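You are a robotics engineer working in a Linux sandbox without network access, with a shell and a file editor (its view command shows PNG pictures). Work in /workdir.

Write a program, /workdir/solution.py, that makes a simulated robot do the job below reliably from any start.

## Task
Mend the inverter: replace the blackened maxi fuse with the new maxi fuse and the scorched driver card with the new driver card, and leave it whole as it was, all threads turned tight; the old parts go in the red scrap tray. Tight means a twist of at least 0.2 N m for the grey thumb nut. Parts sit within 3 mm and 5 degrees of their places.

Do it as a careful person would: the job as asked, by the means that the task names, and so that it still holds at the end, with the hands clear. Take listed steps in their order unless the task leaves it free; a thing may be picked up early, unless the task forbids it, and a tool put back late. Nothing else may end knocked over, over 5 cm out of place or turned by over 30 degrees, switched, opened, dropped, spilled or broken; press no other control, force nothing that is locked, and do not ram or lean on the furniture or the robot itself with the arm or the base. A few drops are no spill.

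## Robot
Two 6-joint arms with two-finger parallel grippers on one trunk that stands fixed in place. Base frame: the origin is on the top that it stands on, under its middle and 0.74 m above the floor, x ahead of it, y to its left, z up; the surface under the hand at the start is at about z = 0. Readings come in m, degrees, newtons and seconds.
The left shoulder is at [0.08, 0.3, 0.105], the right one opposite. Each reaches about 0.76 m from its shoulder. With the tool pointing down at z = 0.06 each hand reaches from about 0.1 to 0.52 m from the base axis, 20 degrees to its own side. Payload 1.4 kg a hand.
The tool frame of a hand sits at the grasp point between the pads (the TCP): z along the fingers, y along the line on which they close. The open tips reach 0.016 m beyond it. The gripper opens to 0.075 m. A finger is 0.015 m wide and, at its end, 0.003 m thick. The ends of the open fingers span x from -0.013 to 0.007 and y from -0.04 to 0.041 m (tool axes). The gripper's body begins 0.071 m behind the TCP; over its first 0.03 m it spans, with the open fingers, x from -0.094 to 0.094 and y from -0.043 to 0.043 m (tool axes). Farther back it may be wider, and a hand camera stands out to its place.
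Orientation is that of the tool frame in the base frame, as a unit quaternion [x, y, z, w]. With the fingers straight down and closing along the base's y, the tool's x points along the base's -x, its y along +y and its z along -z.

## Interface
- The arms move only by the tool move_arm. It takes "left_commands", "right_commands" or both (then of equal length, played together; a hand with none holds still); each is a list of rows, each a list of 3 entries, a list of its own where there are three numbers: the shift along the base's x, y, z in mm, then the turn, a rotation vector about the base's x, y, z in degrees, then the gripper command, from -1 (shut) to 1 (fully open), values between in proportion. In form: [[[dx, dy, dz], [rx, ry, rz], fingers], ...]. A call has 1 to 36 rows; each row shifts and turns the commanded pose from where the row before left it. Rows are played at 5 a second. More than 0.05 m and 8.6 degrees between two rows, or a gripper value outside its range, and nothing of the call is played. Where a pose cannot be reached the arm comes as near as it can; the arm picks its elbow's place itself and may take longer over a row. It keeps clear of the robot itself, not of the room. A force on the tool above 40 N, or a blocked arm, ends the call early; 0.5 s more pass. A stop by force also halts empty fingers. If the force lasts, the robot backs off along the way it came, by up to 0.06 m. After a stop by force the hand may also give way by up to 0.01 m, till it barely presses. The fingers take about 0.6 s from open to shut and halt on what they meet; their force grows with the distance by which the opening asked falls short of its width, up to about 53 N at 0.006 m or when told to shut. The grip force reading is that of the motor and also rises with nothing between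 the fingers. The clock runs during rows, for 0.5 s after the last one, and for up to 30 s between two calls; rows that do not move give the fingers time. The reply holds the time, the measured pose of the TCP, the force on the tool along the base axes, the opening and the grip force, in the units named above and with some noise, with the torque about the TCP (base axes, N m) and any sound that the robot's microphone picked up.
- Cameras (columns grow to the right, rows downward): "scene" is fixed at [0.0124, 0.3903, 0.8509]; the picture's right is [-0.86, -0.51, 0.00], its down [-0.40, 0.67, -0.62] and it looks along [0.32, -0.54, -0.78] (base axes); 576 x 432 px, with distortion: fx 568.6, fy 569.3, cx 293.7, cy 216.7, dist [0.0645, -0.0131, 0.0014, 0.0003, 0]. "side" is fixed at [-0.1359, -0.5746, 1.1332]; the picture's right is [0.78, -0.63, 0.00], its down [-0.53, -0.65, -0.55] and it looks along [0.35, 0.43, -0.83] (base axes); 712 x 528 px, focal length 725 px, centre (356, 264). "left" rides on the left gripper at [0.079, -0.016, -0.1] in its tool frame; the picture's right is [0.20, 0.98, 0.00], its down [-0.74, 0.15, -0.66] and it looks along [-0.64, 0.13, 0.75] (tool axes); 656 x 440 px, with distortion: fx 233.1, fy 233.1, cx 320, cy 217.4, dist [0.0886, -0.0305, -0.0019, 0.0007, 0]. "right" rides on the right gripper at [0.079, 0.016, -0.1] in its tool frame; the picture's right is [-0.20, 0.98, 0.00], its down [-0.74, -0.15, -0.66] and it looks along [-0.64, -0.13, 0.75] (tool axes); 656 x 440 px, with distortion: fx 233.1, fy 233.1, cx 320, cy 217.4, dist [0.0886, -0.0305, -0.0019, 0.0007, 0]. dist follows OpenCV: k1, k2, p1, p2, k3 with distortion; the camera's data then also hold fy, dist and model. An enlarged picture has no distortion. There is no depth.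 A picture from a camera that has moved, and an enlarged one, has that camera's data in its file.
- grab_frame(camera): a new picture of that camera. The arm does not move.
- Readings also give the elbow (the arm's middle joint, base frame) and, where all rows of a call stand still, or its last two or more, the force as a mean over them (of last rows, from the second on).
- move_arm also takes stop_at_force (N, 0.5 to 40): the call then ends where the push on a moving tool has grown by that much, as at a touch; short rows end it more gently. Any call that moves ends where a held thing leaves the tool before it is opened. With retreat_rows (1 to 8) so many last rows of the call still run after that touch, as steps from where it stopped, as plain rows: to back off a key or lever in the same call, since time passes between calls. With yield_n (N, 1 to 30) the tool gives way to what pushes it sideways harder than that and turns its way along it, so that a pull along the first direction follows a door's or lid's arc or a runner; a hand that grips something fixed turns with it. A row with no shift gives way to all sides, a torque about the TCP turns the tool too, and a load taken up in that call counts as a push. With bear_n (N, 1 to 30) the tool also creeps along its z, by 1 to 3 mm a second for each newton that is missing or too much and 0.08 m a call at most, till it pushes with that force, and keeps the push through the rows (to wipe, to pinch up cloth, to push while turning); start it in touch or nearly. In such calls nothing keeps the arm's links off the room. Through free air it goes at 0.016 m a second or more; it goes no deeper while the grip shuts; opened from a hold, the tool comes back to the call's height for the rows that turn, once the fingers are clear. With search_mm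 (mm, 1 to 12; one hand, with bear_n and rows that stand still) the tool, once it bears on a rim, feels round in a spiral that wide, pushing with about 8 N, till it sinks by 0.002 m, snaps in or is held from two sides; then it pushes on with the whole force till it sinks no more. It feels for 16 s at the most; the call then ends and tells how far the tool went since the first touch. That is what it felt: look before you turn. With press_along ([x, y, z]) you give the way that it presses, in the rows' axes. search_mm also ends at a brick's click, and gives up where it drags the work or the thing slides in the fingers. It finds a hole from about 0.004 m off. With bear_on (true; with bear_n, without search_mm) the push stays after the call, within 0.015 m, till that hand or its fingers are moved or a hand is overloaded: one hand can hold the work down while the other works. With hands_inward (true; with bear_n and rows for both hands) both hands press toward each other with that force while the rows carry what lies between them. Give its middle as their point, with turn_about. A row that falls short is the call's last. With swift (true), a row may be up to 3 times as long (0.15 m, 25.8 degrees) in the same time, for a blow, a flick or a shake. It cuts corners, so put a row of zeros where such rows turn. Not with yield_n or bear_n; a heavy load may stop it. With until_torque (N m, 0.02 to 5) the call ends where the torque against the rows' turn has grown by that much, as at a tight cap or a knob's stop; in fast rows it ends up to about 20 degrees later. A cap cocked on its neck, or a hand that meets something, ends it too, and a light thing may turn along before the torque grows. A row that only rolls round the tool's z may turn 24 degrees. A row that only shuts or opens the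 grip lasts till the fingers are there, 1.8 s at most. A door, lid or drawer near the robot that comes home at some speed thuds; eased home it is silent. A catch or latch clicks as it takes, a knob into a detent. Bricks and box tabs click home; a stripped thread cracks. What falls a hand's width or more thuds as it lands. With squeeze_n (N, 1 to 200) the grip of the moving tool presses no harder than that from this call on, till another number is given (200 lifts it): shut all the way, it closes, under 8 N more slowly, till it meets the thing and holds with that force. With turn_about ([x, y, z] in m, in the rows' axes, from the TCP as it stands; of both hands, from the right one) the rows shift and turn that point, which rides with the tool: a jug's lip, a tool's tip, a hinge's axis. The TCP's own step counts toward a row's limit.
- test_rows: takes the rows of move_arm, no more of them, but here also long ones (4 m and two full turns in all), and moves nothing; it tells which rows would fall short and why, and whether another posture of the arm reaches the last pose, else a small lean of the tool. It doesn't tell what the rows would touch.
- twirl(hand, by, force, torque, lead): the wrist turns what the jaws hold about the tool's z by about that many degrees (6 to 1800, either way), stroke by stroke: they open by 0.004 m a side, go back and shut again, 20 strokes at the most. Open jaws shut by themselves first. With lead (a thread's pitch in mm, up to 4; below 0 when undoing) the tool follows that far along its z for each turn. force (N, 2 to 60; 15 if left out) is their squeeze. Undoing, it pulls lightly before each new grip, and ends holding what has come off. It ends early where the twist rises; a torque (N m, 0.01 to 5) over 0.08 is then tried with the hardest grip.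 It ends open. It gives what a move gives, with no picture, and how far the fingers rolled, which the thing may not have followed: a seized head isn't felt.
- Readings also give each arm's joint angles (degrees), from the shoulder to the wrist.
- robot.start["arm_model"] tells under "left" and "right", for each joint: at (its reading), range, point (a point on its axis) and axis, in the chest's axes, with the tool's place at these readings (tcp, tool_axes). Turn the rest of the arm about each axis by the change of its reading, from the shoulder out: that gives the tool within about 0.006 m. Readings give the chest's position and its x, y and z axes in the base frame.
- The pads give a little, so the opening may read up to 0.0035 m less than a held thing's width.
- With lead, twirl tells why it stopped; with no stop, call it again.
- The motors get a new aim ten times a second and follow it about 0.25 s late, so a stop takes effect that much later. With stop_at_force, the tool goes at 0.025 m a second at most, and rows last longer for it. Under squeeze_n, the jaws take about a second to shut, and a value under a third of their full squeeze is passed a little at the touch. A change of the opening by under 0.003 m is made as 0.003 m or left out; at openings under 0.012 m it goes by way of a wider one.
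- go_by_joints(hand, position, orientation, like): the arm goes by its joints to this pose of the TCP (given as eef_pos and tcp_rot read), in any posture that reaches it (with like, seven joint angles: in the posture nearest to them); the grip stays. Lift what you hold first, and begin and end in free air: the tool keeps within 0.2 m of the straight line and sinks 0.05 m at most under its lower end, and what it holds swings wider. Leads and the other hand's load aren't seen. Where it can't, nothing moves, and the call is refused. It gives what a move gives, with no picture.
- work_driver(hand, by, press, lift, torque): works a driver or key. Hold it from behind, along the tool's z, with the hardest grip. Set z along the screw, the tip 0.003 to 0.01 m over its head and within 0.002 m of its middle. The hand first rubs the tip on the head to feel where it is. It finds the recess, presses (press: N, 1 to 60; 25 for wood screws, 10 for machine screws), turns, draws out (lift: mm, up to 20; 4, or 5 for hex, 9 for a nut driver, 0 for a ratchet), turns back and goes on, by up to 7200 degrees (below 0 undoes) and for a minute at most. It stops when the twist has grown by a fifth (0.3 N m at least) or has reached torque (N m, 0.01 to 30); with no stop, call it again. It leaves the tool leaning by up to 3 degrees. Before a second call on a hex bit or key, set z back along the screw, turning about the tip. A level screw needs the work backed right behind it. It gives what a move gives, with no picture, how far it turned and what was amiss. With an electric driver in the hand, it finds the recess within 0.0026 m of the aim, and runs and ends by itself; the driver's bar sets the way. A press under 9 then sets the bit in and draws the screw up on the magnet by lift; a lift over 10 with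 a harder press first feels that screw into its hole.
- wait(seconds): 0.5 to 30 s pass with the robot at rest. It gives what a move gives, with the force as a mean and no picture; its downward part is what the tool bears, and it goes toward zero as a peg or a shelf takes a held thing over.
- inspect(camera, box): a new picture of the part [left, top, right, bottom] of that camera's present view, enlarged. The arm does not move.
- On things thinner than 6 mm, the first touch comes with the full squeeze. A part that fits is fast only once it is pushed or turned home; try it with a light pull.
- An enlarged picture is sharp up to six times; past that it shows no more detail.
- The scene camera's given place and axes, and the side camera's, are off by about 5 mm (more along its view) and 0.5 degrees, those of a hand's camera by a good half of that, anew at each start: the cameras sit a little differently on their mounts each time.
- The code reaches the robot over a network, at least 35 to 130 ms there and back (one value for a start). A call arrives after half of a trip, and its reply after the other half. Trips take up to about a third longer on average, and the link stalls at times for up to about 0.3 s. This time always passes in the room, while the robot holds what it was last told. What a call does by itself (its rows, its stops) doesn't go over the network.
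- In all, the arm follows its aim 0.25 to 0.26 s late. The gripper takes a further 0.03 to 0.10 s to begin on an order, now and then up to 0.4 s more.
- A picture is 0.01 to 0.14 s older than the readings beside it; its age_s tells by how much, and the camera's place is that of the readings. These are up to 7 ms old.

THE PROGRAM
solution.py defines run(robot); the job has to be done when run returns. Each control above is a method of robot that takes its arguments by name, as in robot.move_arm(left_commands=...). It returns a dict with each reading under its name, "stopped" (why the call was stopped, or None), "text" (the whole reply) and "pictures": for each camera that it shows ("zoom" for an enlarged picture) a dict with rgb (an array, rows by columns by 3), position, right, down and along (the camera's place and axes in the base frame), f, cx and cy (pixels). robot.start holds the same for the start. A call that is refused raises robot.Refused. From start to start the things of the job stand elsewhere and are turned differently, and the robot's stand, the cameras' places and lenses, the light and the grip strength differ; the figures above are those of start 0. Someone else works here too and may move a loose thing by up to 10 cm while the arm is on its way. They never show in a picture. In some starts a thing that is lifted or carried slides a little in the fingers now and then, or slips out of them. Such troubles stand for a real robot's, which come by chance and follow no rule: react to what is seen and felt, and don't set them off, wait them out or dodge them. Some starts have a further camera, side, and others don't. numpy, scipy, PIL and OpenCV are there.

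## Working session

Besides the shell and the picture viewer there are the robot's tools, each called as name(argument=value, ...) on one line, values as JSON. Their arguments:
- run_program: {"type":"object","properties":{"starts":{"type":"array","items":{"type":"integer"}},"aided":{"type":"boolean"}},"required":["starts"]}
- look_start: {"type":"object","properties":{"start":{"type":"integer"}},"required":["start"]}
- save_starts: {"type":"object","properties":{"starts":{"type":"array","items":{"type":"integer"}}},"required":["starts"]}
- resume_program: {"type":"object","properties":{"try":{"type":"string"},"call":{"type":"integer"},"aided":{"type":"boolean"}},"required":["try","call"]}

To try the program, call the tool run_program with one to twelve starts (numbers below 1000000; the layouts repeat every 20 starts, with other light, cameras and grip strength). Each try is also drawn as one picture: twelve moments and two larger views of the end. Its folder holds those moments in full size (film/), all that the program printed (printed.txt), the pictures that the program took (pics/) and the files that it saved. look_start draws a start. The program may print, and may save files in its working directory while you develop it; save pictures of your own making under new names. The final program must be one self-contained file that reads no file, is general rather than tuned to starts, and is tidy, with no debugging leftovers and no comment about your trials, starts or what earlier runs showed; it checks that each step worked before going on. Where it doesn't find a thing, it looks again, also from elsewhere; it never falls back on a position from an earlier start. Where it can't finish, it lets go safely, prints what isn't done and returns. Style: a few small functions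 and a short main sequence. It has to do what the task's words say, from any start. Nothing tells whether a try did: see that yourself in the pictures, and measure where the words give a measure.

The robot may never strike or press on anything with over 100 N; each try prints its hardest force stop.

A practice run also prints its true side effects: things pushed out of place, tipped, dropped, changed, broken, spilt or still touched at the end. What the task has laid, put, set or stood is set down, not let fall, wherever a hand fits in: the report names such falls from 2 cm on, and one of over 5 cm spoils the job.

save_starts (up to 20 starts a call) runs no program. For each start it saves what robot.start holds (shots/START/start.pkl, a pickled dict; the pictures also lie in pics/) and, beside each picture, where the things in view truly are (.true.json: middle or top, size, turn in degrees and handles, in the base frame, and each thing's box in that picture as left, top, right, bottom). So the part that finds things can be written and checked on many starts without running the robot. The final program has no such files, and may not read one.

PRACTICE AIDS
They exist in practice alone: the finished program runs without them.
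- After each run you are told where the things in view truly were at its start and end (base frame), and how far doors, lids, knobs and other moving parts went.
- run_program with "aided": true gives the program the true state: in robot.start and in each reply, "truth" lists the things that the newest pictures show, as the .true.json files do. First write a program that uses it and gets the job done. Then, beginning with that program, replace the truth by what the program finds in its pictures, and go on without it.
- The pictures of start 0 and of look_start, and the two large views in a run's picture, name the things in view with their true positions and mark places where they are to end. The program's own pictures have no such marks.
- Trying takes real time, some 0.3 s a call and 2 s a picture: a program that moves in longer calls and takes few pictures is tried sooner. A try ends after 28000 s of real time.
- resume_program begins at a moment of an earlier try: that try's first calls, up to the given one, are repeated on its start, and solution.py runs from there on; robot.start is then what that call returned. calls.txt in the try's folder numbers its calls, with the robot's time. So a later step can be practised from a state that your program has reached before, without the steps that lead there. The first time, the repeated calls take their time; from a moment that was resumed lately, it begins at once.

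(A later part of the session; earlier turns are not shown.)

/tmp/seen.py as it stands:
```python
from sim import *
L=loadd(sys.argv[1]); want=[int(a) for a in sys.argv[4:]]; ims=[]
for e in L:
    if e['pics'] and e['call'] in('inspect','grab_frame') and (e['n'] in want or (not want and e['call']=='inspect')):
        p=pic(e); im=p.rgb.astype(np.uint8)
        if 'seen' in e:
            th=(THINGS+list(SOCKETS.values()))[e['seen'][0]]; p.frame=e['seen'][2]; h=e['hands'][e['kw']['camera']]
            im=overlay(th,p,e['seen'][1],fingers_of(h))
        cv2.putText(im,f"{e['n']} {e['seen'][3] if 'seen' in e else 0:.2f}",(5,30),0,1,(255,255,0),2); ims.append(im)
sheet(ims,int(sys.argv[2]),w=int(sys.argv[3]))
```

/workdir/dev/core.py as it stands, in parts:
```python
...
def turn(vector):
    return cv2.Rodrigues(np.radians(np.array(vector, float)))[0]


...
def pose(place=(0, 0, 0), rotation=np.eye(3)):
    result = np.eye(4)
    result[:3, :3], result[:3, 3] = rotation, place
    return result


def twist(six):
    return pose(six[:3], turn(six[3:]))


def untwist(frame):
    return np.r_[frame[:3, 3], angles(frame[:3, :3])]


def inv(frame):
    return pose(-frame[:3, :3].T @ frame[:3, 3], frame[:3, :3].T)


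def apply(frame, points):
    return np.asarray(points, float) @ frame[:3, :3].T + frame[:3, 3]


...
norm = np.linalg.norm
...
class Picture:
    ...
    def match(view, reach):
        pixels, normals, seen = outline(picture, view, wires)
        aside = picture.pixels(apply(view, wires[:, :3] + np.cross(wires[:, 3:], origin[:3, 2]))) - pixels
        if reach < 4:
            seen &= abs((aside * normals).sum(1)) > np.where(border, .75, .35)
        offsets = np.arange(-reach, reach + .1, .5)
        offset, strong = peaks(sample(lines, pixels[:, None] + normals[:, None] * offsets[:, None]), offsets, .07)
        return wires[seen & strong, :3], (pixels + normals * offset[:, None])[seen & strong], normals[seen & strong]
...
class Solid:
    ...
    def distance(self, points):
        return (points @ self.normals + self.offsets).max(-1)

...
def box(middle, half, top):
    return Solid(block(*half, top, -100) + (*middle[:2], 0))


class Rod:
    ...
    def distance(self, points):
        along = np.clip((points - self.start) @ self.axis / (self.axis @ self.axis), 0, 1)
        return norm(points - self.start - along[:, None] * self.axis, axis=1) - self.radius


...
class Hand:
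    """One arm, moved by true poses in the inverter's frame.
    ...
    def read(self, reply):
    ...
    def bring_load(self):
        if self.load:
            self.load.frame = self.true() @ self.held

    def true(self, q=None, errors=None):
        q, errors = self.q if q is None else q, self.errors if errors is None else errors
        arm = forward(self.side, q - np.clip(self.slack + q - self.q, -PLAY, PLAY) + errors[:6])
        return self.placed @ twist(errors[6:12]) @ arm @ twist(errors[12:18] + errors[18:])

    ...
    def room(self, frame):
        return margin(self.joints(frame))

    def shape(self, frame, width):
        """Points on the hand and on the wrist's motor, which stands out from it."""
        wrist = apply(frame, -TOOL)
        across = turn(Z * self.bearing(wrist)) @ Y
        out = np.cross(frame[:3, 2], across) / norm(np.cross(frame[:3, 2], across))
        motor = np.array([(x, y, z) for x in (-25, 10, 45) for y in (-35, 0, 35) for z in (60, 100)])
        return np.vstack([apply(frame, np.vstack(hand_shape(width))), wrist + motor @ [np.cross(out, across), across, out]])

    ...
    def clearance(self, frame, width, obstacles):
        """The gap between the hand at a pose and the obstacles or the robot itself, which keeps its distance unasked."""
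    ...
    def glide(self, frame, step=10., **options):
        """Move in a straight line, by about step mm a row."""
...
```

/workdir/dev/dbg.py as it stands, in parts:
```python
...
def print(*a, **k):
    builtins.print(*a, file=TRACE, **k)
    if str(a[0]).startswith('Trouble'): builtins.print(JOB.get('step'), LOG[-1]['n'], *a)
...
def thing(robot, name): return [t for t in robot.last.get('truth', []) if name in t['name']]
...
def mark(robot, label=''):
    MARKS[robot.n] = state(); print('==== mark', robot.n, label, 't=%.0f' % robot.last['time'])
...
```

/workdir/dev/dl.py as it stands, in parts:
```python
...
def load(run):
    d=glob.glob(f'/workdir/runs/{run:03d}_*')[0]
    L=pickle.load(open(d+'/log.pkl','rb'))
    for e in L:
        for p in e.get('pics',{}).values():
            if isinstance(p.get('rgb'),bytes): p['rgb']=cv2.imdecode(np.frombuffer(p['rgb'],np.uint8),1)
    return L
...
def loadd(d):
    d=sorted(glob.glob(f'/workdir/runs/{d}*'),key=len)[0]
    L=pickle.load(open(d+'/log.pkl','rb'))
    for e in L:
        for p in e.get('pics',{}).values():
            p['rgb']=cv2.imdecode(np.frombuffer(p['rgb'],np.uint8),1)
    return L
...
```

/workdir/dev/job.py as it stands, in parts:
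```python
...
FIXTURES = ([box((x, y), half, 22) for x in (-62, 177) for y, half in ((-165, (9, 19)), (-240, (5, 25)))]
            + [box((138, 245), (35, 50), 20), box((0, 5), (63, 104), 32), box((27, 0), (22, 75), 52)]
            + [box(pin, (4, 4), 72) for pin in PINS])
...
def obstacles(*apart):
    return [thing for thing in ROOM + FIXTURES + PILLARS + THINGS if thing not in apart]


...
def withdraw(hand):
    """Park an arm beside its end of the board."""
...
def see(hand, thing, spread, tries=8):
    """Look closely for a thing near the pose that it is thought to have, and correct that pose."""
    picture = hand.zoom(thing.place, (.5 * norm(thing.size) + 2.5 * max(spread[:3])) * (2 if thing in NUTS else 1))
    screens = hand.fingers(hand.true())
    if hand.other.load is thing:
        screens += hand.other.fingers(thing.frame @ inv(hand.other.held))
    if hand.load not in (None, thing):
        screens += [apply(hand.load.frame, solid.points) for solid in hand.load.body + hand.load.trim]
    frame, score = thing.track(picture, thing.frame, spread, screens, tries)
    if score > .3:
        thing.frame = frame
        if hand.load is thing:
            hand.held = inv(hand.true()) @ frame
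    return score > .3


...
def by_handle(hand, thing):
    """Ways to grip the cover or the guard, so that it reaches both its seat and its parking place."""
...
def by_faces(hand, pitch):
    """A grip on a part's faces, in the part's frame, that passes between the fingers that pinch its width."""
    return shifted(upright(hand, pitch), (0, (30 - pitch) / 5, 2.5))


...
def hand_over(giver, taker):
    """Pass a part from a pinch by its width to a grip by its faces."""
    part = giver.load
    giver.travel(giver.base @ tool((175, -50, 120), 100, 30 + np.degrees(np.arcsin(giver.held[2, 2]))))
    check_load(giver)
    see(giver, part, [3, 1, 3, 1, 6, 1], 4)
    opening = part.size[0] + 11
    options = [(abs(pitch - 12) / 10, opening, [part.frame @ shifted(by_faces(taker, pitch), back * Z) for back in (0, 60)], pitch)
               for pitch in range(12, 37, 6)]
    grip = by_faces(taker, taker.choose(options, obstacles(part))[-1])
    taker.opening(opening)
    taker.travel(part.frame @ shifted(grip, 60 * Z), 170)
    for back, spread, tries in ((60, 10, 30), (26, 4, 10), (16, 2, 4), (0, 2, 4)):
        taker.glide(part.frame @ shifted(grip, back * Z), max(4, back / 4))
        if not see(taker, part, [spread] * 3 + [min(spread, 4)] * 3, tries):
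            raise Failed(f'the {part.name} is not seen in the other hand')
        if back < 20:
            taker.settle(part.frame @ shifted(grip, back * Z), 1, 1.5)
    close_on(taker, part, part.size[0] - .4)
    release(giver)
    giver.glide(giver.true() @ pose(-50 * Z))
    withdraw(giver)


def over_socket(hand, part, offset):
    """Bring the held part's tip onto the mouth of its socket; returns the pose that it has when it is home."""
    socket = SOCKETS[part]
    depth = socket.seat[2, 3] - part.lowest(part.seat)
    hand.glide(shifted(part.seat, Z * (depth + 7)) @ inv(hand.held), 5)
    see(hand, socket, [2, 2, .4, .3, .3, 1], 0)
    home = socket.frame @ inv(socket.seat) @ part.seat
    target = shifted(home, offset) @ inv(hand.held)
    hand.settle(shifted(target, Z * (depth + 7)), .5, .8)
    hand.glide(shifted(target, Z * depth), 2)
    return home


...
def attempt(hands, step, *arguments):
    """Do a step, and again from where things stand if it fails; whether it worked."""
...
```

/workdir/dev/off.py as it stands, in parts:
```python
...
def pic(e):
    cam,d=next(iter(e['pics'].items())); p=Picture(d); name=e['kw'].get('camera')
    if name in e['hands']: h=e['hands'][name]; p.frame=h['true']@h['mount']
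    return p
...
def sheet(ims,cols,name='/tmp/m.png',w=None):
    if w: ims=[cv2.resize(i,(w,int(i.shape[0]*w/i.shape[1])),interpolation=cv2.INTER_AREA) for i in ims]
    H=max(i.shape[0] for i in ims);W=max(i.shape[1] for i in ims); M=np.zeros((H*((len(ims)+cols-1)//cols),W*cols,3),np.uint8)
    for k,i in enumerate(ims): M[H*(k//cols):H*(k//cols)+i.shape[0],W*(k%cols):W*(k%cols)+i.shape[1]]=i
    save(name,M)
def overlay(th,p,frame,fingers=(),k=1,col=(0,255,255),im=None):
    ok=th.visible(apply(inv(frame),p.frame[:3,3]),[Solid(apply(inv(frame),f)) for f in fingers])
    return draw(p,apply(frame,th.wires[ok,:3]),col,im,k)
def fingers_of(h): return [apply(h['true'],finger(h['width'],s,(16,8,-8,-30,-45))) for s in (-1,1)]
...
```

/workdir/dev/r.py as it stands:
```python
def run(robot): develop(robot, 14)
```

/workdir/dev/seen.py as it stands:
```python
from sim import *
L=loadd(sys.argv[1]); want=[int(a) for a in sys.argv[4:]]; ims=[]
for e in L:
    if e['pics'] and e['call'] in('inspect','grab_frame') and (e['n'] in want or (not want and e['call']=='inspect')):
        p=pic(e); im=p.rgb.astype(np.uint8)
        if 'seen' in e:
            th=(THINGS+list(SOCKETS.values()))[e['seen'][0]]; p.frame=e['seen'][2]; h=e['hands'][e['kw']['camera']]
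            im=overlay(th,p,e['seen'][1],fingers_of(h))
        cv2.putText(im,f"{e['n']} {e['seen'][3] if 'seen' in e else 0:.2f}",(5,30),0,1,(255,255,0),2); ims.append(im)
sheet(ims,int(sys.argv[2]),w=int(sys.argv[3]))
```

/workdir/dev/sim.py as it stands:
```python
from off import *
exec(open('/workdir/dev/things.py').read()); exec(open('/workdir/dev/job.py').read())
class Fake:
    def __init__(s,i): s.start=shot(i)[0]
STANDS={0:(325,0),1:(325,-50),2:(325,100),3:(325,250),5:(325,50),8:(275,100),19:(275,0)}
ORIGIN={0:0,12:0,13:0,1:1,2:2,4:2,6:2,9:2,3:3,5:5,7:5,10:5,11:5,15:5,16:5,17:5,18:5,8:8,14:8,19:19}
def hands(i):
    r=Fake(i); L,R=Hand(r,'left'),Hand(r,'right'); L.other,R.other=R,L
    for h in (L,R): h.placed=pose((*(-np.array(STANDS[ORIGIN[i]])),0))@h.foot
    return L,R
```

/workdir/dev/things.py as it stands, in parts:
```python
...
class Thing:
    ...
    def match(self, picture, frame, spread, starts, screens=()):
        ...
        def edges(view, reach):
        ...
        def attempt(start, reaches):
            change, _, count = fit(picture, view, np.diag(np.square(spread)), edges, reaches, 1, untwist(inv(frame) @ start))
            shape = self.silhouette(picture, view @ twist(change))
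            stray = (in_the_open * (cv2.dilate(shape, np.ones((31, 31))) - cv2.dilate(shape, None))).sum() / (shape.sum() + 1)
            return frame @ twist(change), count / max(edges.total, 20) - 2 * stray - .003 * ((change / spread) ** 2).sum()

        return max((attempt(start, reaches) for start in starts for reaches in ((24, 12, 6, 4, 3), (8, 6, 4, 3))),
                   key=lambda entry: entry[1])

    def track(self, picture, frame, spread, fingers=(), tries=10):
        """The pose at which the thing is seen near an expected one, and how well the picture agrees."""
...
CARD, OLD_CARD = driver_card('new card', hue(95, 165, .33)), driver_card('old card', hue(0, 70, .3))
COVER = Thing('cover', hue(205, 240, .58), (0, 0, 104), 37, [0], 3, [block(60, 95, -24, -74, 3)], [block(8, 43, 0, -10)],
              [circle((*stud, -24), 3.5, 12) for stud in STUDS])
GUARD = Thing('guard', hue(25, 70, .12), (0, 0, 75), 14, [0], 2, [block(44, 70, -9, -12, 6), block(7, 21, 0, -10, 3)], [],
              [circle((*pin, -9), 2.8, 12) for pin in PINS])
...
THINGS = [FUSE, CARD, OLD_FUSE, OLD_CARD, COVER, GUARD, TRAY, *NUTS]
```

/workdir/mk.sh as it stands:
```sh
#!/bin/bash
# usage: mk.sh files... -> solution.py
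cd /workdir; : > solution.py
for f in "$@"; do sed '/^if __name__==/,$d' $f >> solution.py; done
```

```bash
cd /workdir && export PYTHONPATH=$PYTHONPATH:/workdir/dev && cut -c1-215 runs/026_start19/trace.txt | sed 's/ lag \[[^]]*\]//' | head -135; python3 dev/seen.py 026_start19 4 400
```

```text
resumed 025_start19/marks.pkl 622 miss 0.00 time 937.9 937.9
==== mark 627 step 10 fit the new card t=938
628 travel r p[ -52.7 -440.2  149.5] e[ 0.2 -0.2 -0.5][-0.1 -0.2  0.1] F [ 4.2 -1.6  2.2] w 29.0 0.1
chose gap 4.2 cost 2.3 64.0 yaw -33 pitch 15 [-126.9 -220.3   23.6] (np.float64(49.6),)
630 travel l p[-127.6 -213.    46.1] e[-0.7  7.4 -7.5][2.1 0.4 0.2] F [-1.1  4.6 -1.6] w 64.4 0.0
631 fix l 99 [-0.2  1.4  1.7 -0.3 -0.1 -0. ]
632 seen new card 0.83 [-135.1 -217.9   10.3  -17.7  -93.5  -29.7] change [-2.6 -0.3 -0.1] [-0.7  0.6  2.6]
633 glide l p[-129.9 -219.1   35. ] e[-0.2  1.9 -6.5][ 1. -0. -0.] F [  3.3 -11.3   1.8] w 64.4 0.1
640 settle False l p[-130.1 -217.9   37.5] e[-0.4  3.1 -4. ][ 0.7 -0.1  0.2] F [-0.7 -2.   3. ] w 64.4 0.1
641 glide l p[-129.5 -221.5   26.1] e[ 0.2 -0.4  2.6][-1.  -0.2 -0.8] F [-2.6  9.6 -2.7] w 64.4 0.1
642 jaws 0 l p[-129.5 -221.5   26.1] F [-1.5  7.7  0.6] w 49.6 54.0
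643 glide l p[-130.2 -220.7   60.7] e[-0.7  0.8  4.6][-0.7  0.1 -0.1] F [  1.1 -11.7   2. ] w 49.6 54.0
chose gap 7.0 cost -4.5 67.6 yaw -64 pitch 2 [-163.  -168.3   23.7] 
646 travel l p[-162.6 -165.6   35.1] e[ 0.5  2.7 -1.6][0.1 0.  0.1] F [-1.8 12.7 -2.9] w 49.6 53.9
647 fix l 76 [-0.2 -0.4 -0.9  0.  -0.3 -0.2]
648 seen new card 0.88 [-169.  -157.3   21.4  -44.8  -71.1  -53.6] change [-0.2 -0.   0.1] [-0.2 -0.4  0.5]
652 settle True l p[-162.3 -167.7   35.7] e[ 0.3  0.5 -0.9][-0.4 -0.7  0.9] F [ 0.2  5.  -1.3] w 49.6 53.8
653 !! move_arm left hand out of reach, approached as far as the arm can: row 1 (row 1: the arm would meet the robot's body; short by 0.012 m and 2.0 degrees)
Trouble: the left arm was stopped on its way.
657 glide l p[-162.3 -174.   128.9] e[ 1.1 -5.  -9.1][ 0.2 -0.1 -0. ] F [ 1.6 -5.6 -0.2] w 49.6 53.6
658 glide l p[-162.3 -173.3  151.6] e[ 0.   0.7 -7.3][ 1.4  0.2 -0. ] F [-2.   4.7 -4.4] w 49.6 54.1
chose gap 7.0 cost -4.4 67.6 yaw -134 pitch 2 [-156.2 -112.    23.6] 
660 travel l p[-158.  -113.1   39.3] e[-1.8 -1.1  2.7][-0.4 -0.2 -0.6] F [-0.2  6.2 -1.7] w 49.6 54.0
661 fix l 138 [ 0.6 -0.  -2.7  0.5 -0.6  0.3]
662 seen new card 0.89 [-151.7 -104.2   28.2  -92.   -37.3 -107.7] change [0. 0. 0.] [ 0.   0.2 -0. ]
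664 settle True l p[-156.  -112.2   37.7] e[ 0.3 -0.1  1.1][ 0.1  0.7 -0.7] F [1.2 1.2 1.6] w 49.6 53.6
665 glide l p[-156.4 -112.    22.9] e[-0.   0.   5.3][-0.3  0.1  0.1] F [ 1.5 -8.4  9.4] w 49.6 54.2
666 jaws 68 l p[-158.5 -110.1   23.1] F [0.1 3.4 3.8] w 67.3 0.1
667 glide l p[-157.6 -111.8  135.4] e[ 1.  -1.7 -2.6][-0.   0.1 -0.2] F [-0.3  0.9 -3.4] w 67.6 0.1
668 travel l p[ -1.7 286.6 151.2] e[0.1 0.2 1.2][ 0.3 -0.3 -0.1] F [ 4.2 -1.3  3.6] w 67.6 0.0
chose gap 6.0 cost 0.0 64.0 yaw 45 pitch 35 [-160.  -112.5   17.4] (np.float64(49.6),)
670 travel r p[-160.3 -113.9   46.5] e[-0.3 -1.4 -0.8][-0.5  0.1 -0.1] F [ 2.  -0.4  2.9] w 64.1 0.0
671 fix r 45 [ 2.6 -0.9  1.1  0.2 -0.  -0.2]
672 seen new card 0.65 [-150.4 -100.3   10.6  -92.   -38.  -106.3] change [0.3 2.8 4.1] [-0.7  1.4  0.2]
673 glide r p[-159.4 -111.4   39. ] e[ 0.4 -1.7 -0.5][-0.4  0.2 -0.2] F [-1.3 -0.7  2. ] w 64.1 0.1
676 settle True r p[-159.1 -109.6   39.6] e[0.6 0.1 0.1][-0.4 -0.2 -0.2] F [ 2.6 -4.1 -3. ] w 64.1 0.0
677 glide r p[-160.3 -109.9   21.6] e[-0.6 -0.2  0.1][-0.1 -0.   0.4] F [-0.3  0.3  4. ] w 64.1 0.0
678 jaws 0 r p[-160.8 -109.8   21.3] F [ 1.  -3.2  4.3] w 49.0 54.0
679 glide r p[-161.1 -109.6   51.6] e[-0.3  0.2  0.3][0.2 0.1 0.3] F [-0.8 -0.6 -3.6] w 49.0 54.2
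==== mark 679 hand_over t=1024
682 travel r p[-96.5 -65.7 119.6] e[-0.3 -0.6 -0.4][-0.5  0.3 -0.1] F [ 0.7 -1.6  2.6] w 49.0 53.7
683 seen new card 0.78 [-98.5 -48.6 114.8 -42.5 -47.3 -73.2] change [-0.2  0.4 -0.3] [ 1.6  0.3 -0.6]
chose gap 8.0 cost 0.0 23.0 yaw -170 pitch 7 [-93.7 -44.1 117. ] (12,)
686 travel l p[-102.4    7.   145.8] e[-1.9  0.3 -2.3][ 0.7  0.2 -0.4] F [0.9 0.8 4. ] w 22.9 0.1
687 glide l p[-102.4    7.3  149.3] e[-1.9  0.6  1.3][-0.1  0.1 -0.2] F [ 0.7 -4.1  3.3] w 22.9 0.0
688 seen new card 0.70 [-99.4 -47.  115.3 -40.5 -48.9 -70.8] change [-0.1  1.7  0.5] [-0.1 -0.9  3.1]
689 glide l p[-98.8 -19.4 128.6] e[ 0.6  1.1 -2.2][0.7 0.1 0. ] F [2.  1.  3.1] w 22.9 0.0
690 seen new card 0.69 [-101.1  -49.3  113.8  -47.   -51.9  -71.1] change [-2.4 -3.2 -0. ] [-6.   0.3 -2.9]
691 glide l p[-99.3 -29.5 119.8] e[-0.9  0.8 -2.5][0.5 0.4 0.1] F [-0.9  1.1  3. ] w 22.9 0.1
692 seen new card 0.56 [-102.8  -52.3  112.7  -52.5  -56.6  -69.8] change [-1.9 -3.7  0.6] [-6.7 -0.6 -1. ]
698 settle True l p[-99.9 -32.5 119.6] e[-0.2 -0.   0.7][-0.4  0.1 -0.1] F [ 0.8 -4.   1.6] w 22.9 0.1
699 glide l p[-99.  -45.7 109.2] e[-0.9  1.9 -4.6][0.7 0.3 0.2] F [-1.3  5.7 -0.3] w 22.9 0.2
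700 seen new card 0.49 [-103.5  -51.   111.2  -52.3  -56.1  -69.6] change [-0.8  1.3 -1.6] [0.4 0.3 0.1]
701 settle True l p[-98.8 -46.1 111.7] e[-0.   0.2 -0.7][-0.2 -0.2  0.1] F [ 1.7 -0.3 -2.7] w 22.9 0.1
702 jaws 0 l p[-98.8 -46.1 111.3] F [ 1.5  1.  -0.6] w 12.2 54.4
703 jaws 67 r p[-98.6 -66.1 116.2] F [-0.4 -2.7  0.5] w 67.0 0.0
704 glide r p[ -91.1 -106.7  142.3] e[ 0.3  0.1 -2.1][ 0.1 -0.2 -0.2] F [-1.   2.7 -3.4] w 67.0 0.0
705 travel r p[ -54.4 -440.3  148.3] e[-1.5 -0.3 -1.7][ 0.2 -0.  -0. ] F [-1.6  2.8 -3.5] w 67.0 0.0
==== mark 705 plug t=1062
708 travel l p[-24.5 -17.4  93.2] e[-1.9  1.2 -2. ][0.3 0.4 0.2] F [-0.7  0.2  2.5] w 11.0 54.1
709 fix l 129 [-0.5 -0.1 -1.   0.   0.1 -0.4]
710 seen new card 0.12 [-24.2 -21.   92.3   1.8   0.1   0.6] change [-0.6  2.5  2.2] [ 1.4 -0.4 -0.1]
711 glide l p[-22.7 -18.2  79.1] e[-0.1  0.5 -0.8][ 0.1 -0.  -0.2] F [-0.1 -0.5  2.5] w 11.0 53.5
712 seen socket 0.31 [-22.1 -23.2  29.   -0.   -0.3   0.2] change [-0.5  0.8  0. ] [-0.  -0.3  0.2]
719 settle False l p[-23.  -18.1  80.1] e[ 0.4 -0.2  0.2][ 0.  -0.1 -0.5] F [-3.6  3.2 -1.8] w 11.0 54.1
720 glide l p[-23.3 -17.8  73.9] e[0.1 0.1 0.9][-0.1 -0.1 -0.1] F [-0.2  0.9  2.1] w 11.0 54.1
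720 at [ 0.1  0.1  8.8 -0.1 -0.1 -0.1] [[-23.0, -45.0, 51.0, -90.0, 2]] l p[-23.3 -17.8  73.9] F [-0.2  0.9  2.1] w 11.0 54.1
721 push [-0. -0. -6.] l p[-24.7 -16.   71.5] F [ 1.5 -0.1  9.3] w 11.0 54.0
721 in [-1.3  1.9  6.4  0.3  0.2 -0.1] [[-24.0, -43.0, 49.0, -90.0, 2]] l p[-24.7 -16.   71.5] F [ 1.5 -0.1  9.3] w 11.0 54.0
722 push [ -0.  -0. -11.] l p[-25.2 -16.2  70.9] F [ 3.5 -1.2 16.4] w 11.0 53.7
722 in [-1.9  1.7  5.7  0.4  0.3 -0.1] [[-24.0, -43.0, 49.0, -90.0, 2]] l p[-25.2 -16.2  70.9] F [ 3.5 -1.2 16.4] w 11.0 53.7
724 seen new card 0.48 [-24.9 -18.9  70.7   1.9   1.6   0.2] change [-1.3  3.4  3.1] [1.6 1.7 0.1]
725 glide l p[-23.1 -18.4  72.3] e[-1.1  2.  -5.7][1.1 0.8 0.2] F [ 5.1 -4.9  1.9] w 11.0 53.6
726 seen socket 0.15 [-21.8 -25.4  29.1  -0.1  -0.4   0.5] change [ 0.3 -2.2  0.1] [-0.1 -0.1  0.3]
733 settle False l p[-22.8 -19.   77.3] e[-0.1  0.7 -0.7][ 0.1 -0.2  0.1] F [ 3.8 -5.7  1.1] w 11.0 53.9
734 glide l p[-22.1 -20.2  72.9] e[ 0.6 -0.5  1.8][-0.4 -0.2  0.1] F [ 0.3 -0.4  3.1] w 11.0 54.2
734 at [ 0.7 -0.6  9.7 -0.4 -0.2  0.1] [[-21.0, -48.0, 50.0, -90.0, 1]] l p[-22.1 -20.2  72.9] F [ 0.3 -0.4  3.1] w 11.0 54.2
735 push [-0. -0. -6.] l p[-23.  -20.   70.1] F [1.1 0.  5.8] w 11.0 53.6
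735 in [-0.3 -0.3  6.9 -0.1  0.3  0.1] [[-22.0, -48.0, 48.0, -90.0, 1]] l p[-23.  -20.   70.1] F [1.1 0.  5.8] w 11.0 53.6
736 push [ -0.  -0. -11.] l p[-23.9 -20.3  67.1] F [ 1.4  0.1 12. ] w 11.0 54.1
736 in [-1.2 -0.6  3.8  0.2  0.6 -0.1] [[-22.0, -49.0, 45.0, -90.0, 1]] l p[-23.9 -20.3  67.1] F [ 1.4  0.1 12. ] w 11.0 54.1
737 !! move_arm heard: snap
737 push [ -0.  -0. -16.] l p[-24.2 -20.1  62.1] F [ 1.3  0.  16.7] w 11.0 53.6
737 in [-1.5 -0.4 -1.2  0.6  0.8 -0.1] [[-22.0, -49.0, 40.0, -90.0, 0]] l p[-24.2 -20.1  62.1] F [ 1.3  0.  16.7] w 11.0 53.6
738 push [ -0.  -0. -21.] l p[-25.4 -19.6  60.2] F [ 1.4  1.6 23.8] w 11.0 54.3
738 in [-2.8  0.1 -3.1  0.9  1.  -0.2] [[-22.0, -49.0, 40.0, -90.0, 0]] l p[-25.4 -19.6  60.2] F [ 1.4  1.6 23.8] w 11.0 54.3
740 seen new card 0.50 [-24.3 -23.6  62.3   0.5  -0.1  -0.1] change [-0.2  1.5  1.5] [ 0.1 -0.5 -0.1]
741 push [0. 0. 6.] l p[-23.2 -21.7  64.6] F [ 1.5 -1.6 -8.1] w 11.0 54.1
743 jaws 21 l p[-23.2 -21.7  64. ] F [-1.2  0.4 -0.5] w 20.9 0.1
744 glide l p[-20.4 -24.7 134.9] e[ 2.8 -3.  -3.1][-0.9 -0.6  0.1] F [-2.9  5.  -3.3] w 20.9 0.0
==== mark 744 step 11 put the guard back t=1109
Trouble: the left hand has no room.
Trouble: the left hand has no room.
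Trouble: the left hand has no room.
Trouble: the left hand has no room.
Traceback (most recent call last):
  File "solution.py", line 1668, in develop
    if not attempt((L, R), *steps[k][1:]): raise Failed('gave up')
                                           ^^^^^^^^^^^^^^^^^^^^^^^
<run_path>.Failed: gave up

FAILED step 11 call 752 Failed('gave up')
```

View /tmp/m.png

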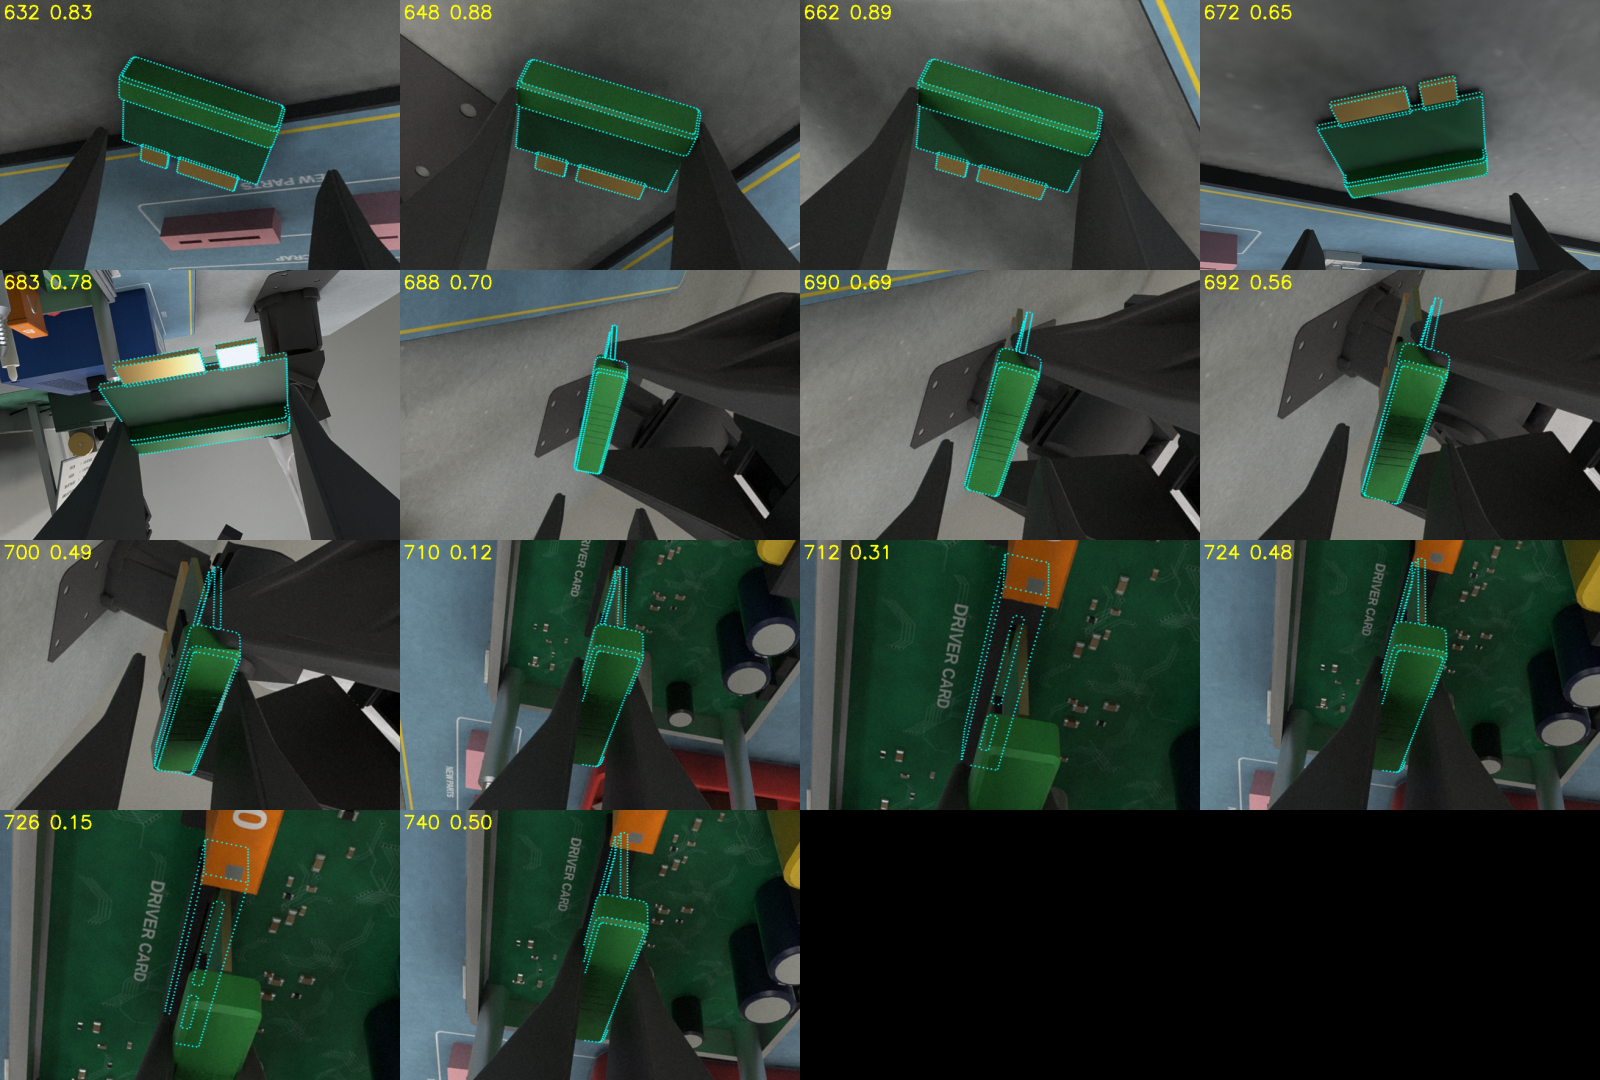

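```bash
cd /workdir && export PYTHONPATH=$PYTHONPATH:/workdir/dev && cat >> dev/sim.py <<'E'
def restore(run,n):
    """Hands and things as they were at a mark."""
    hs,ths,job=pickle.loads(pickle.load(open(glob.glob(f'/workdir/runs/{run}*')[0]+'/marks.pkl','rb'))[n]); H={}
    for k in hs:
        h=Hand.__new__(Hand); h.aim,h.barred=[],[]; h.__dict__.update(hs[k]); h.load=None if h.load is None else THINGS[h.load]; H[k]=h
    H['left'].other,H['right'].other=H['right'],H['left']
    for t,d in zip(THINGS,ths): t.frame=d['frame']
    return H['left'],H['right']
E
python3 - <<'E'
from sim import *
l,r=restore('026',744)
print(GUARD.frame[:3,3],COVER.frame[:3,3])
for c,w,fr,_ in by_handle(l,GUARD):
    obs=obstacles(GUARD)
    print('%.1f'%c,[round(l.room(f)) for f in fr],[round(l.clearance(f,w,obs)) for f in fr],[ (lambda o:getattr(o,'name',obs.index(o)))(min(obs,key=lambda o:o.distance(l.shape(f,w)).min())) for f in fr])
E
```

```text
[137.66 245.24  32.  ] [-16.22 246.46  82.  ]
1.2 [26, 13, -3, 27, 14] [4, 6, 62, 0, 60] [9, 'new card', 12, 9, 9]
0.7 [27, 19, 3, 28, 15] [3, 6, 62, -1, 59] [9, 'new card', 13, 9, 9]
0.2 [28, 24, 8, 29, 15] [3, 6, 62, -1, 59] [9, 'new card', 13, 9, 9]
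0.3 [28, 30, 14, 29, 16] [2, 5, 61, -2, 58] [9, 'new card', 12, 9, 4]
0.8 [28, 35, 20, 29, 16] [2, 4, 61, -2, 58] [9, 'new card', 12, 9, 9]
1.3 [28, 41, 25, 29, 16] [2, 4, 61, -2, 58] [9, 'new card', 12, 9, 9]
1.8 [28, 46, 31, 29, 16] [2, 4, 61, -2, 58] [9, 'new card', 12, 9, 9]
2.3 [27, 52, 36, 28, 15] [2, 4, 61, -2, 58] [9, 'new card', 12, 9, 9]
2.8 [26, 58, 42, 26, 14] [3, 5, 62, -1, 47] [9, 'new card', 12, 9, 4]
1.2 [24, -23, -23, 24, 16] [4, 6, 62, 0, 60] [9, 'new card', 12, 9, 9]
0.7 [22, -25, -25, 22, 14] [3, 5, 62, -1, 59] [9, 'new card', 12, 9, 9]
0.2 [19, -26, -26, 19, 13] [3, 5, 62, -1, 59] [9, 'new card', 12, 9, 9]
0.3 [17, -28, -28, 17, 12] [2, 4, 61, -2, 58] [9, 'new card', 12, 9, 9]
0.8 [14, -30, -30, 14, 10] [2, 4, 61, -2, 58] [9, 'new card', 12, 9, 9]
1.3 [11, -32, -32, 11, 8] [2, 4, 61, -2, 53] [9, 'new card', 12, 9, 15]
1.8 [8, -34, -35, 8, 5] [2, 4, 43, -2, 53] [9, 'new card', 12, 9, 15]
2.3 [5, -37, -46, 5, 2] [2, 5, 9, -2, 53] [9, 'new card', 13, 9, 15]
2.8 [1, -39, -54, 1, -1] [3, 7, -8, -1, 53] [9, 'new card', 13, 9, 15]
```

```bash
cd /workdir && export PYTHONPATH=$PYTHONPATH:/workdir/dev && python3 - <<'E'
s=open('dev/things.py').read()
s=s.replace('''            return frame @ twist(change), count / max(edges.total, 20) - 2 * stray - .003 * ((change / spread) ** 2).sum()

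        return max((attempt(start, reaches) for start in starts for reaches in ((24, 12, 6, 4, 3), (8, 6, 4, 3))),
                   key=lambda entry: entry[1])
''','''            return count / max(edges.total, 20) - .003 * ((change / spread) ** 2).sum(), stray, frame @ twist(change)

        score, stray, found = max((attempt(start, reaches) for start in starts for reaches in ((24, 12, 6, 4, 3), (8, 6, 4, 3))),
                                  key=lambda entry: entry[0] - 2 * entry[1])
        return found, score - min(2 * stray, .25)
''')
open('dev/things.py','w').write(s)
s=open('dev/job.py').read()
s=s.replace("box((138, 245), (35, 50), 20)","box((138, 245), (35, 50), 12)")
s=s.replace('''    if hand.load not in (None, thing):
        screens += [apply(hand.load.frame, solid.points) for solid in hand.load.body + hand.load.trim]
''','''    screens += [apply(other.frame, solid.points) for other in THINGS for solid in other.body + other.trim
                if other is not thing and norm(other.place - thing.place) < 80]
''')
s=s.replace("if not see(taker, part, [spread] * 3 + [min(spread, 4)] * 3, tries):","if not see(taker, part, [spread] * 3 + [spread / 5] * 3, tries):")
s=s.replace('''    giver.glide(giver.true() @ pose(-50 * Z))
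    withdraw(giver)
''','''    giver.glide(giver.true() @ pose(-50 * Z))
    withdraw(giver)
    askew = np.degrees(np.cross(taker.held[:3, 0], Y * np.sign(taker.held[1, 0])))
    taker.held = pose(taker.held[:3, 3] * (X + Z), turn(askew) @ taker.held[:3, :3])
    taker.bring_load()
    see(taker, part, [.5, 3, 3, 2, .5, .5])
''')
open('dev/job.py','w').write(s)
E
python3 - <<'E'
from sim import *
L={e['n']:e for e in loadd('026_start19')}
l,r=restore('026',705); ims=[]
print('held',untwist(l.held),l.held[:3,0])
askew = np.degrees(np.cross(l.held[:3, 0], Y * np.sign(l.held[1, 0]))); held=pose(l.held[:3, 3] * (X + Z), turn(askew) @ l.held[:3, :3])
print('squared',untwist(held), 'nominal', untwist(inv(by_faces(l,12))))
for n in (710,724,740):
  e=L[n]; p=pic(e); T=e['hands']['left']['true']; f=fingers_of(e['hands']['left'])
  for spread in ([3]*6,[.5,3,3,2,.5,.5],[1,3,3,3,1,1]):
    fr,sc=CARD.track(p,T@held,spread,f,8); print(n,spread,'%.2f'%sc,untwist(inv(T@held)@fr),untwist(fr), truth:=[(t['centre'],t['tilt']) for t in e['truth'] if 'new driver' in t['name']])
    ims.append(overlay(CARD,p,fr,f)[:,180:480])
sheet(ims,5,w=320)
E
```

```text
held [  -4.38    1.07    5.15 -121.02 -120.97   12.61] [0. 1. 0.]
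squared [  -4.38    0.      5.15 -121.   -121.     12.62] nominal [  -4.25   -0.      5.32 -120.95 -120.95   12.71]
710 [3, 3, 3, 3, 3, 3] 0.58 [0.28 2.75 2.9  1.53 2.32 0.1 ] [-24.31 -20.33  93.03   1.97   2.86   0.75] [([0.25, -0.02, 0.071], 3)]
710 [0.5, 3, 3, 2, 0.5, 0.5] 0.52 [0.25 2.78 2.94 1.53 2.27 0.09] [-24.33 -20.3   93.07   1.96   2.81   0.74] [([0.25, -0.02, 0.071], 3)]
710 [1, 3, 3, 3, 1, 1] 0.57 [0.27 2.74 2.89 1.53 2.31 0.09] [-24.31 -20.34  93.02   1.96   2.85   0.74] [([0.25, -0.02, 0.071], 3)]
724 [3, 3, 3, 3, 3, 3] 0.54 [0.18 2.93 3.05 1.59 1.67 0.07] [-24.88 -18.92  70.63   1.86   1.54   0.17] [([0.251, -0.018, 0.049], 2)]
724 [0.5, 3, 3, 2, 0.5, 0.5] 0.51 [0.17 2.95 3.08 1.6  1.64 0.06] [-24.89 -18.9   70.65   1.87   1.51   0.17] [([0.251, -0.018, 0.049], 2)]
724 [1, 3, 3, 3, 1, 1] 0.54 [0.18 2.94 3.07 1.6  1.66 0.06] [-24.88 -18.91  70.64   1.88   1.54   0.17] [([0.251, -0.018, 0.049], 2)]
740 [3, 3, 3, 3, 3, 3] 0.48 [0.07 3.25 3.34 1.76 1.21 0.04] [-24.27 -23.61  62.3    0.47  -0.13  -0.07] [([0.253, -0.024, 0.041], 0)]
740 [0.5, 3, 3, 2, 0.5, 0.5] 0.47 [0.06 3.24 3.34 1.75 1.14 0.06] [-24.28 -23.62  62.3    0.47  -0.21  -0.05] [([0.253, -0.024, 0.041], 0)]
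740 [1, 3, 3, 3, 1, 1] 0.48 [0.07 3.23 3.31 1.78 1.17 0.04] [-24.27 -23.63  62.27   0.49  -0.17  -0.07] [([0.253, -0.024, 0.041], 0)]
```

View /tmp/m.png

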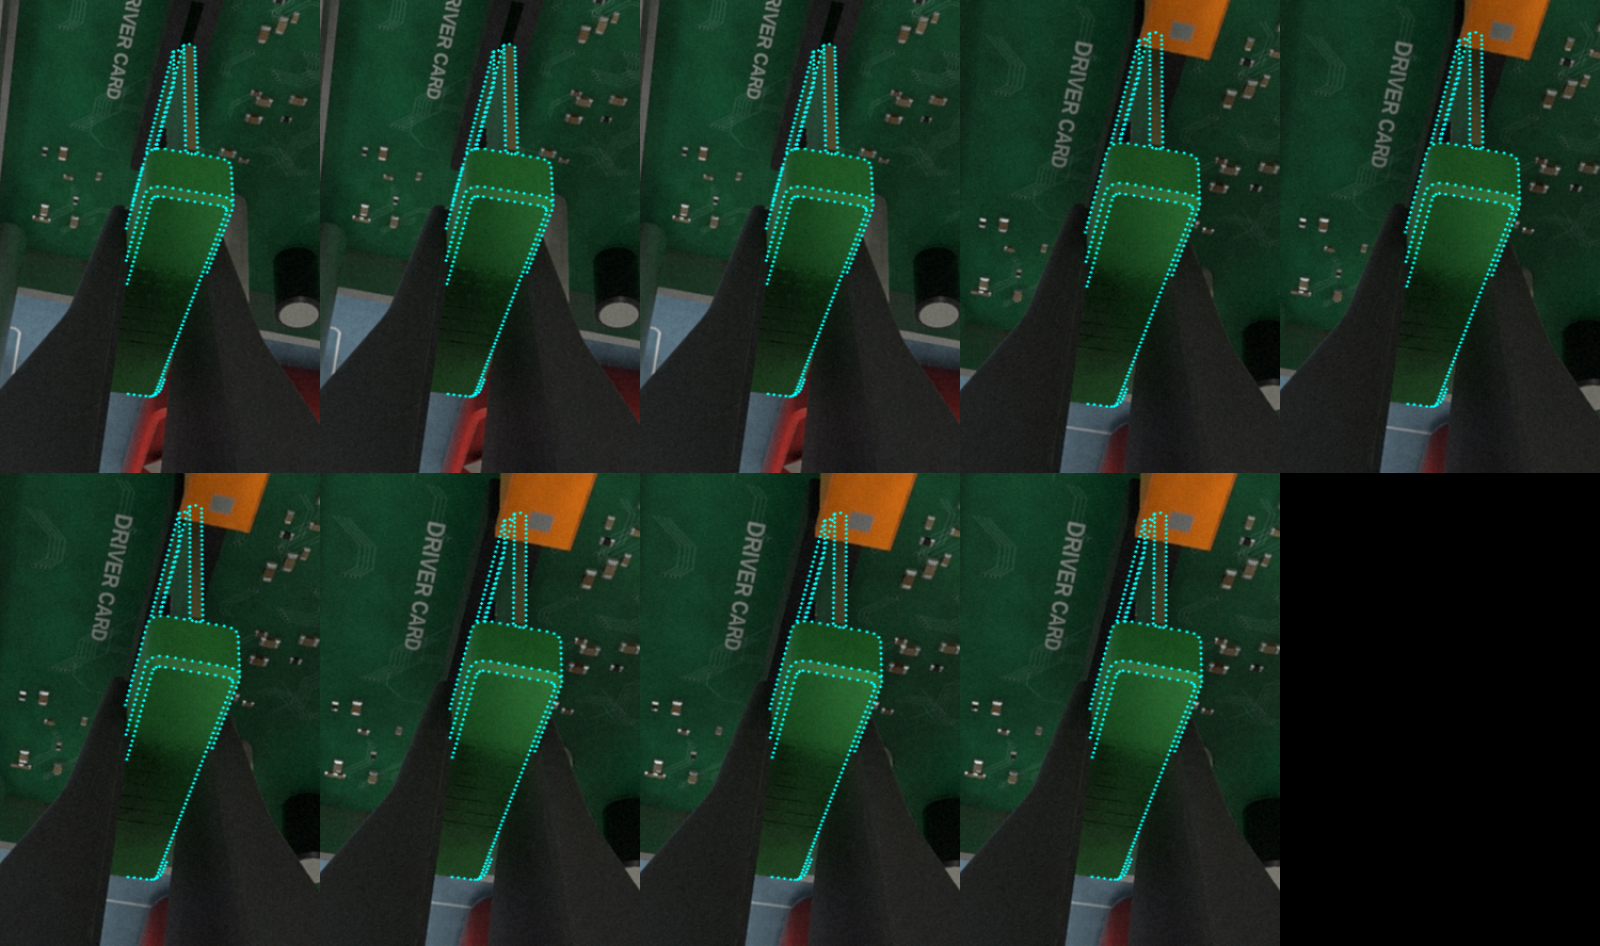

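```bash
cd /workdir && python3 - <<'E'
s=open('dev/job.py').read()
a=s.index("    askew = "); b=s.index("def over_socket")
s=s[:a]+"\n\n"+s[b:]
open('dev/job.py','w').write(s)
E
./mk.sh dev/core.py dev/things.py dev/job.py dev/dbg.py dev/r.py; grep -n "1109\|1108\|1110" runs/026_start19/calls.txt | head -5; head -3 runs/026_start19/calls.txt | cut -c1-200; tail -12 runs/026_start19/calls.txt | cut -c1-120
```

```text
734:734 1109.2 s move_arm
735:735 1110.1 s go_by_joints
736:736 1110.9 s go_by_joints
1 2.1 s move_arm
2 2.9 s move_arm
3 3.0 s inspect
731 1105.5 s move_arm
732 1106.5 s move_arm
733 1107.5 s move_arm
734 1109.2 s move_arm
735 1110.1 s go_by_joints
736 1110.9 s go_by_joints
737 1111.8 s go_by_joints
738 1112.7 s go_by_joints
739 1113.6 s go_by_joints
740 1114.4 s go_by_joints
741 1115.3 s go_by_joints
742 1116.2 s go_by_joints
```

```bash
cd /workdir && cat > dev/marks.py <<'E'
import sys,glob,pickle,re
for d in sorted(glob.glob(f'/workdir/runs/{sys.argv[1]}*')):
    calls=[(int(l.split()[0]),float(l.split()[1]),l.split()[3]) for l in open(d+'/calls.txt') if l[0].isdigit()]
    M=pickle.load(open(d+'/marks.pkl','rb')); out=[]
    for l in open(d+'/trace.txt'):
        m=re.match(r'==== mark (\d+) (.*) t=',l)
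        if m:
            t=pickle.loads(M[int(m[1])])[2]['time']; c=min((c for c in calls if c[2] not in('inspect','grab_frame')),key=lambda c:abs(c[1]-t))
            out.append(f'{m[2][:22]}:{m[1]}->call {c[0]}')
    print(d[14:],' | '.join(out))
E
python3 dev/marks.py 026
```

```text
026_start19 step 10 fit the new ca:627->call 610 | hand_over:679->call 669 | plug:705->call 695 | step 11 put the guard :744->call 734
```

resume_program(try="026_start19", call=734, aided=true)

```text
start 19: the program ran to its end; ended at 1434 s after 232 calls; force stops 0; side effects: none; picture: runs/027_start19/film.png
truly, at the start (base frame, m): inverter guard middle [0.275, 0.0, 0.069], turned -90.0 degrees; inverter cover middle [0.275, 0.0, 0.067], turned -90.0 degrees; new maxi fuse middle [0.064, -0.123, 0.005], turned 30.0 degrees; new driver card middle [0.16, -0.229, 0.012], turned -122.0 degrees; grey thumb nut middle [0.224, 0.086, 0.088], turned -90.0 degrees; grey thumb nut middle [0.326, 0.086, 0.088], turned -90.0 degrees; grey thumb nut middle [0.223, -0.086, 0.088], turned -90.0 degrees; grey thumb nut middle [0.326, -0.086, 0.088], turned -90.0 degrees; inv scrap top [0.338, -0.172, 0.012], turned -178.0 degrees; red scrap tray middle [0.338, -0.172, 0.021], turned -178.0 degrees; repair kit board middle [0.325, 0.0, 0.011], turned -90.0 degrees; inverter chassis middle [0.275, 0.006, 0.048], turned -90.0 degrees; inverter leaflet middle [0.593, 0.0, 0.133], turned -90.0 degrees
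truly, at the end (base frame, m): inverter guard middle [0.274, 0.0, 0.069], turned -90.0 degrees; inverter cover middle [0.275, 0.0, 0.067], turned -90.0 degrees; new maxi fuse middle [0.251, 0.031, 0.037], turned -90.0 degrees; new driver card middle [0.253, -0.023, 0.041], turned -90.0 degrees; grey thumb nut middle [0.224, 0.087, 0.088], turned -43.0 degrees; grey thumb nut middle [0.424, 0.056, 0.017], turned -116.0 degrees; grey thumb nut middle [0.421, -0.059, 0.017], turned -118.0 degrees; blackened maxi fuse middle [0.301, -0.188, 0.017], turned -41.0 degrees; scorched driver card middle [0.365, -0.179, 0.016], turned -173.0 degrees; inv scrap top [0.338, -0.172, 0.012], turned -178.0 degrees; inverter chassis middle [0.275, 0.007, 0.048], turned -90.0 degrees; repair kit board middle [0.325, 0.0, 0.011], turned -90.0 degrees; red scrap tray middle [0.338, -0.172, 0.021], turned -178.0 degrees; inverter leaflet middle [0.593, 0.0, 0.133], turned -90.0 degrees
resumed 026_start19/marks.pkl 744 miss 0.57 time 1109.2 1109.2
13 920 Trouble: a nut does not come tight.
done 976 1433.5
```

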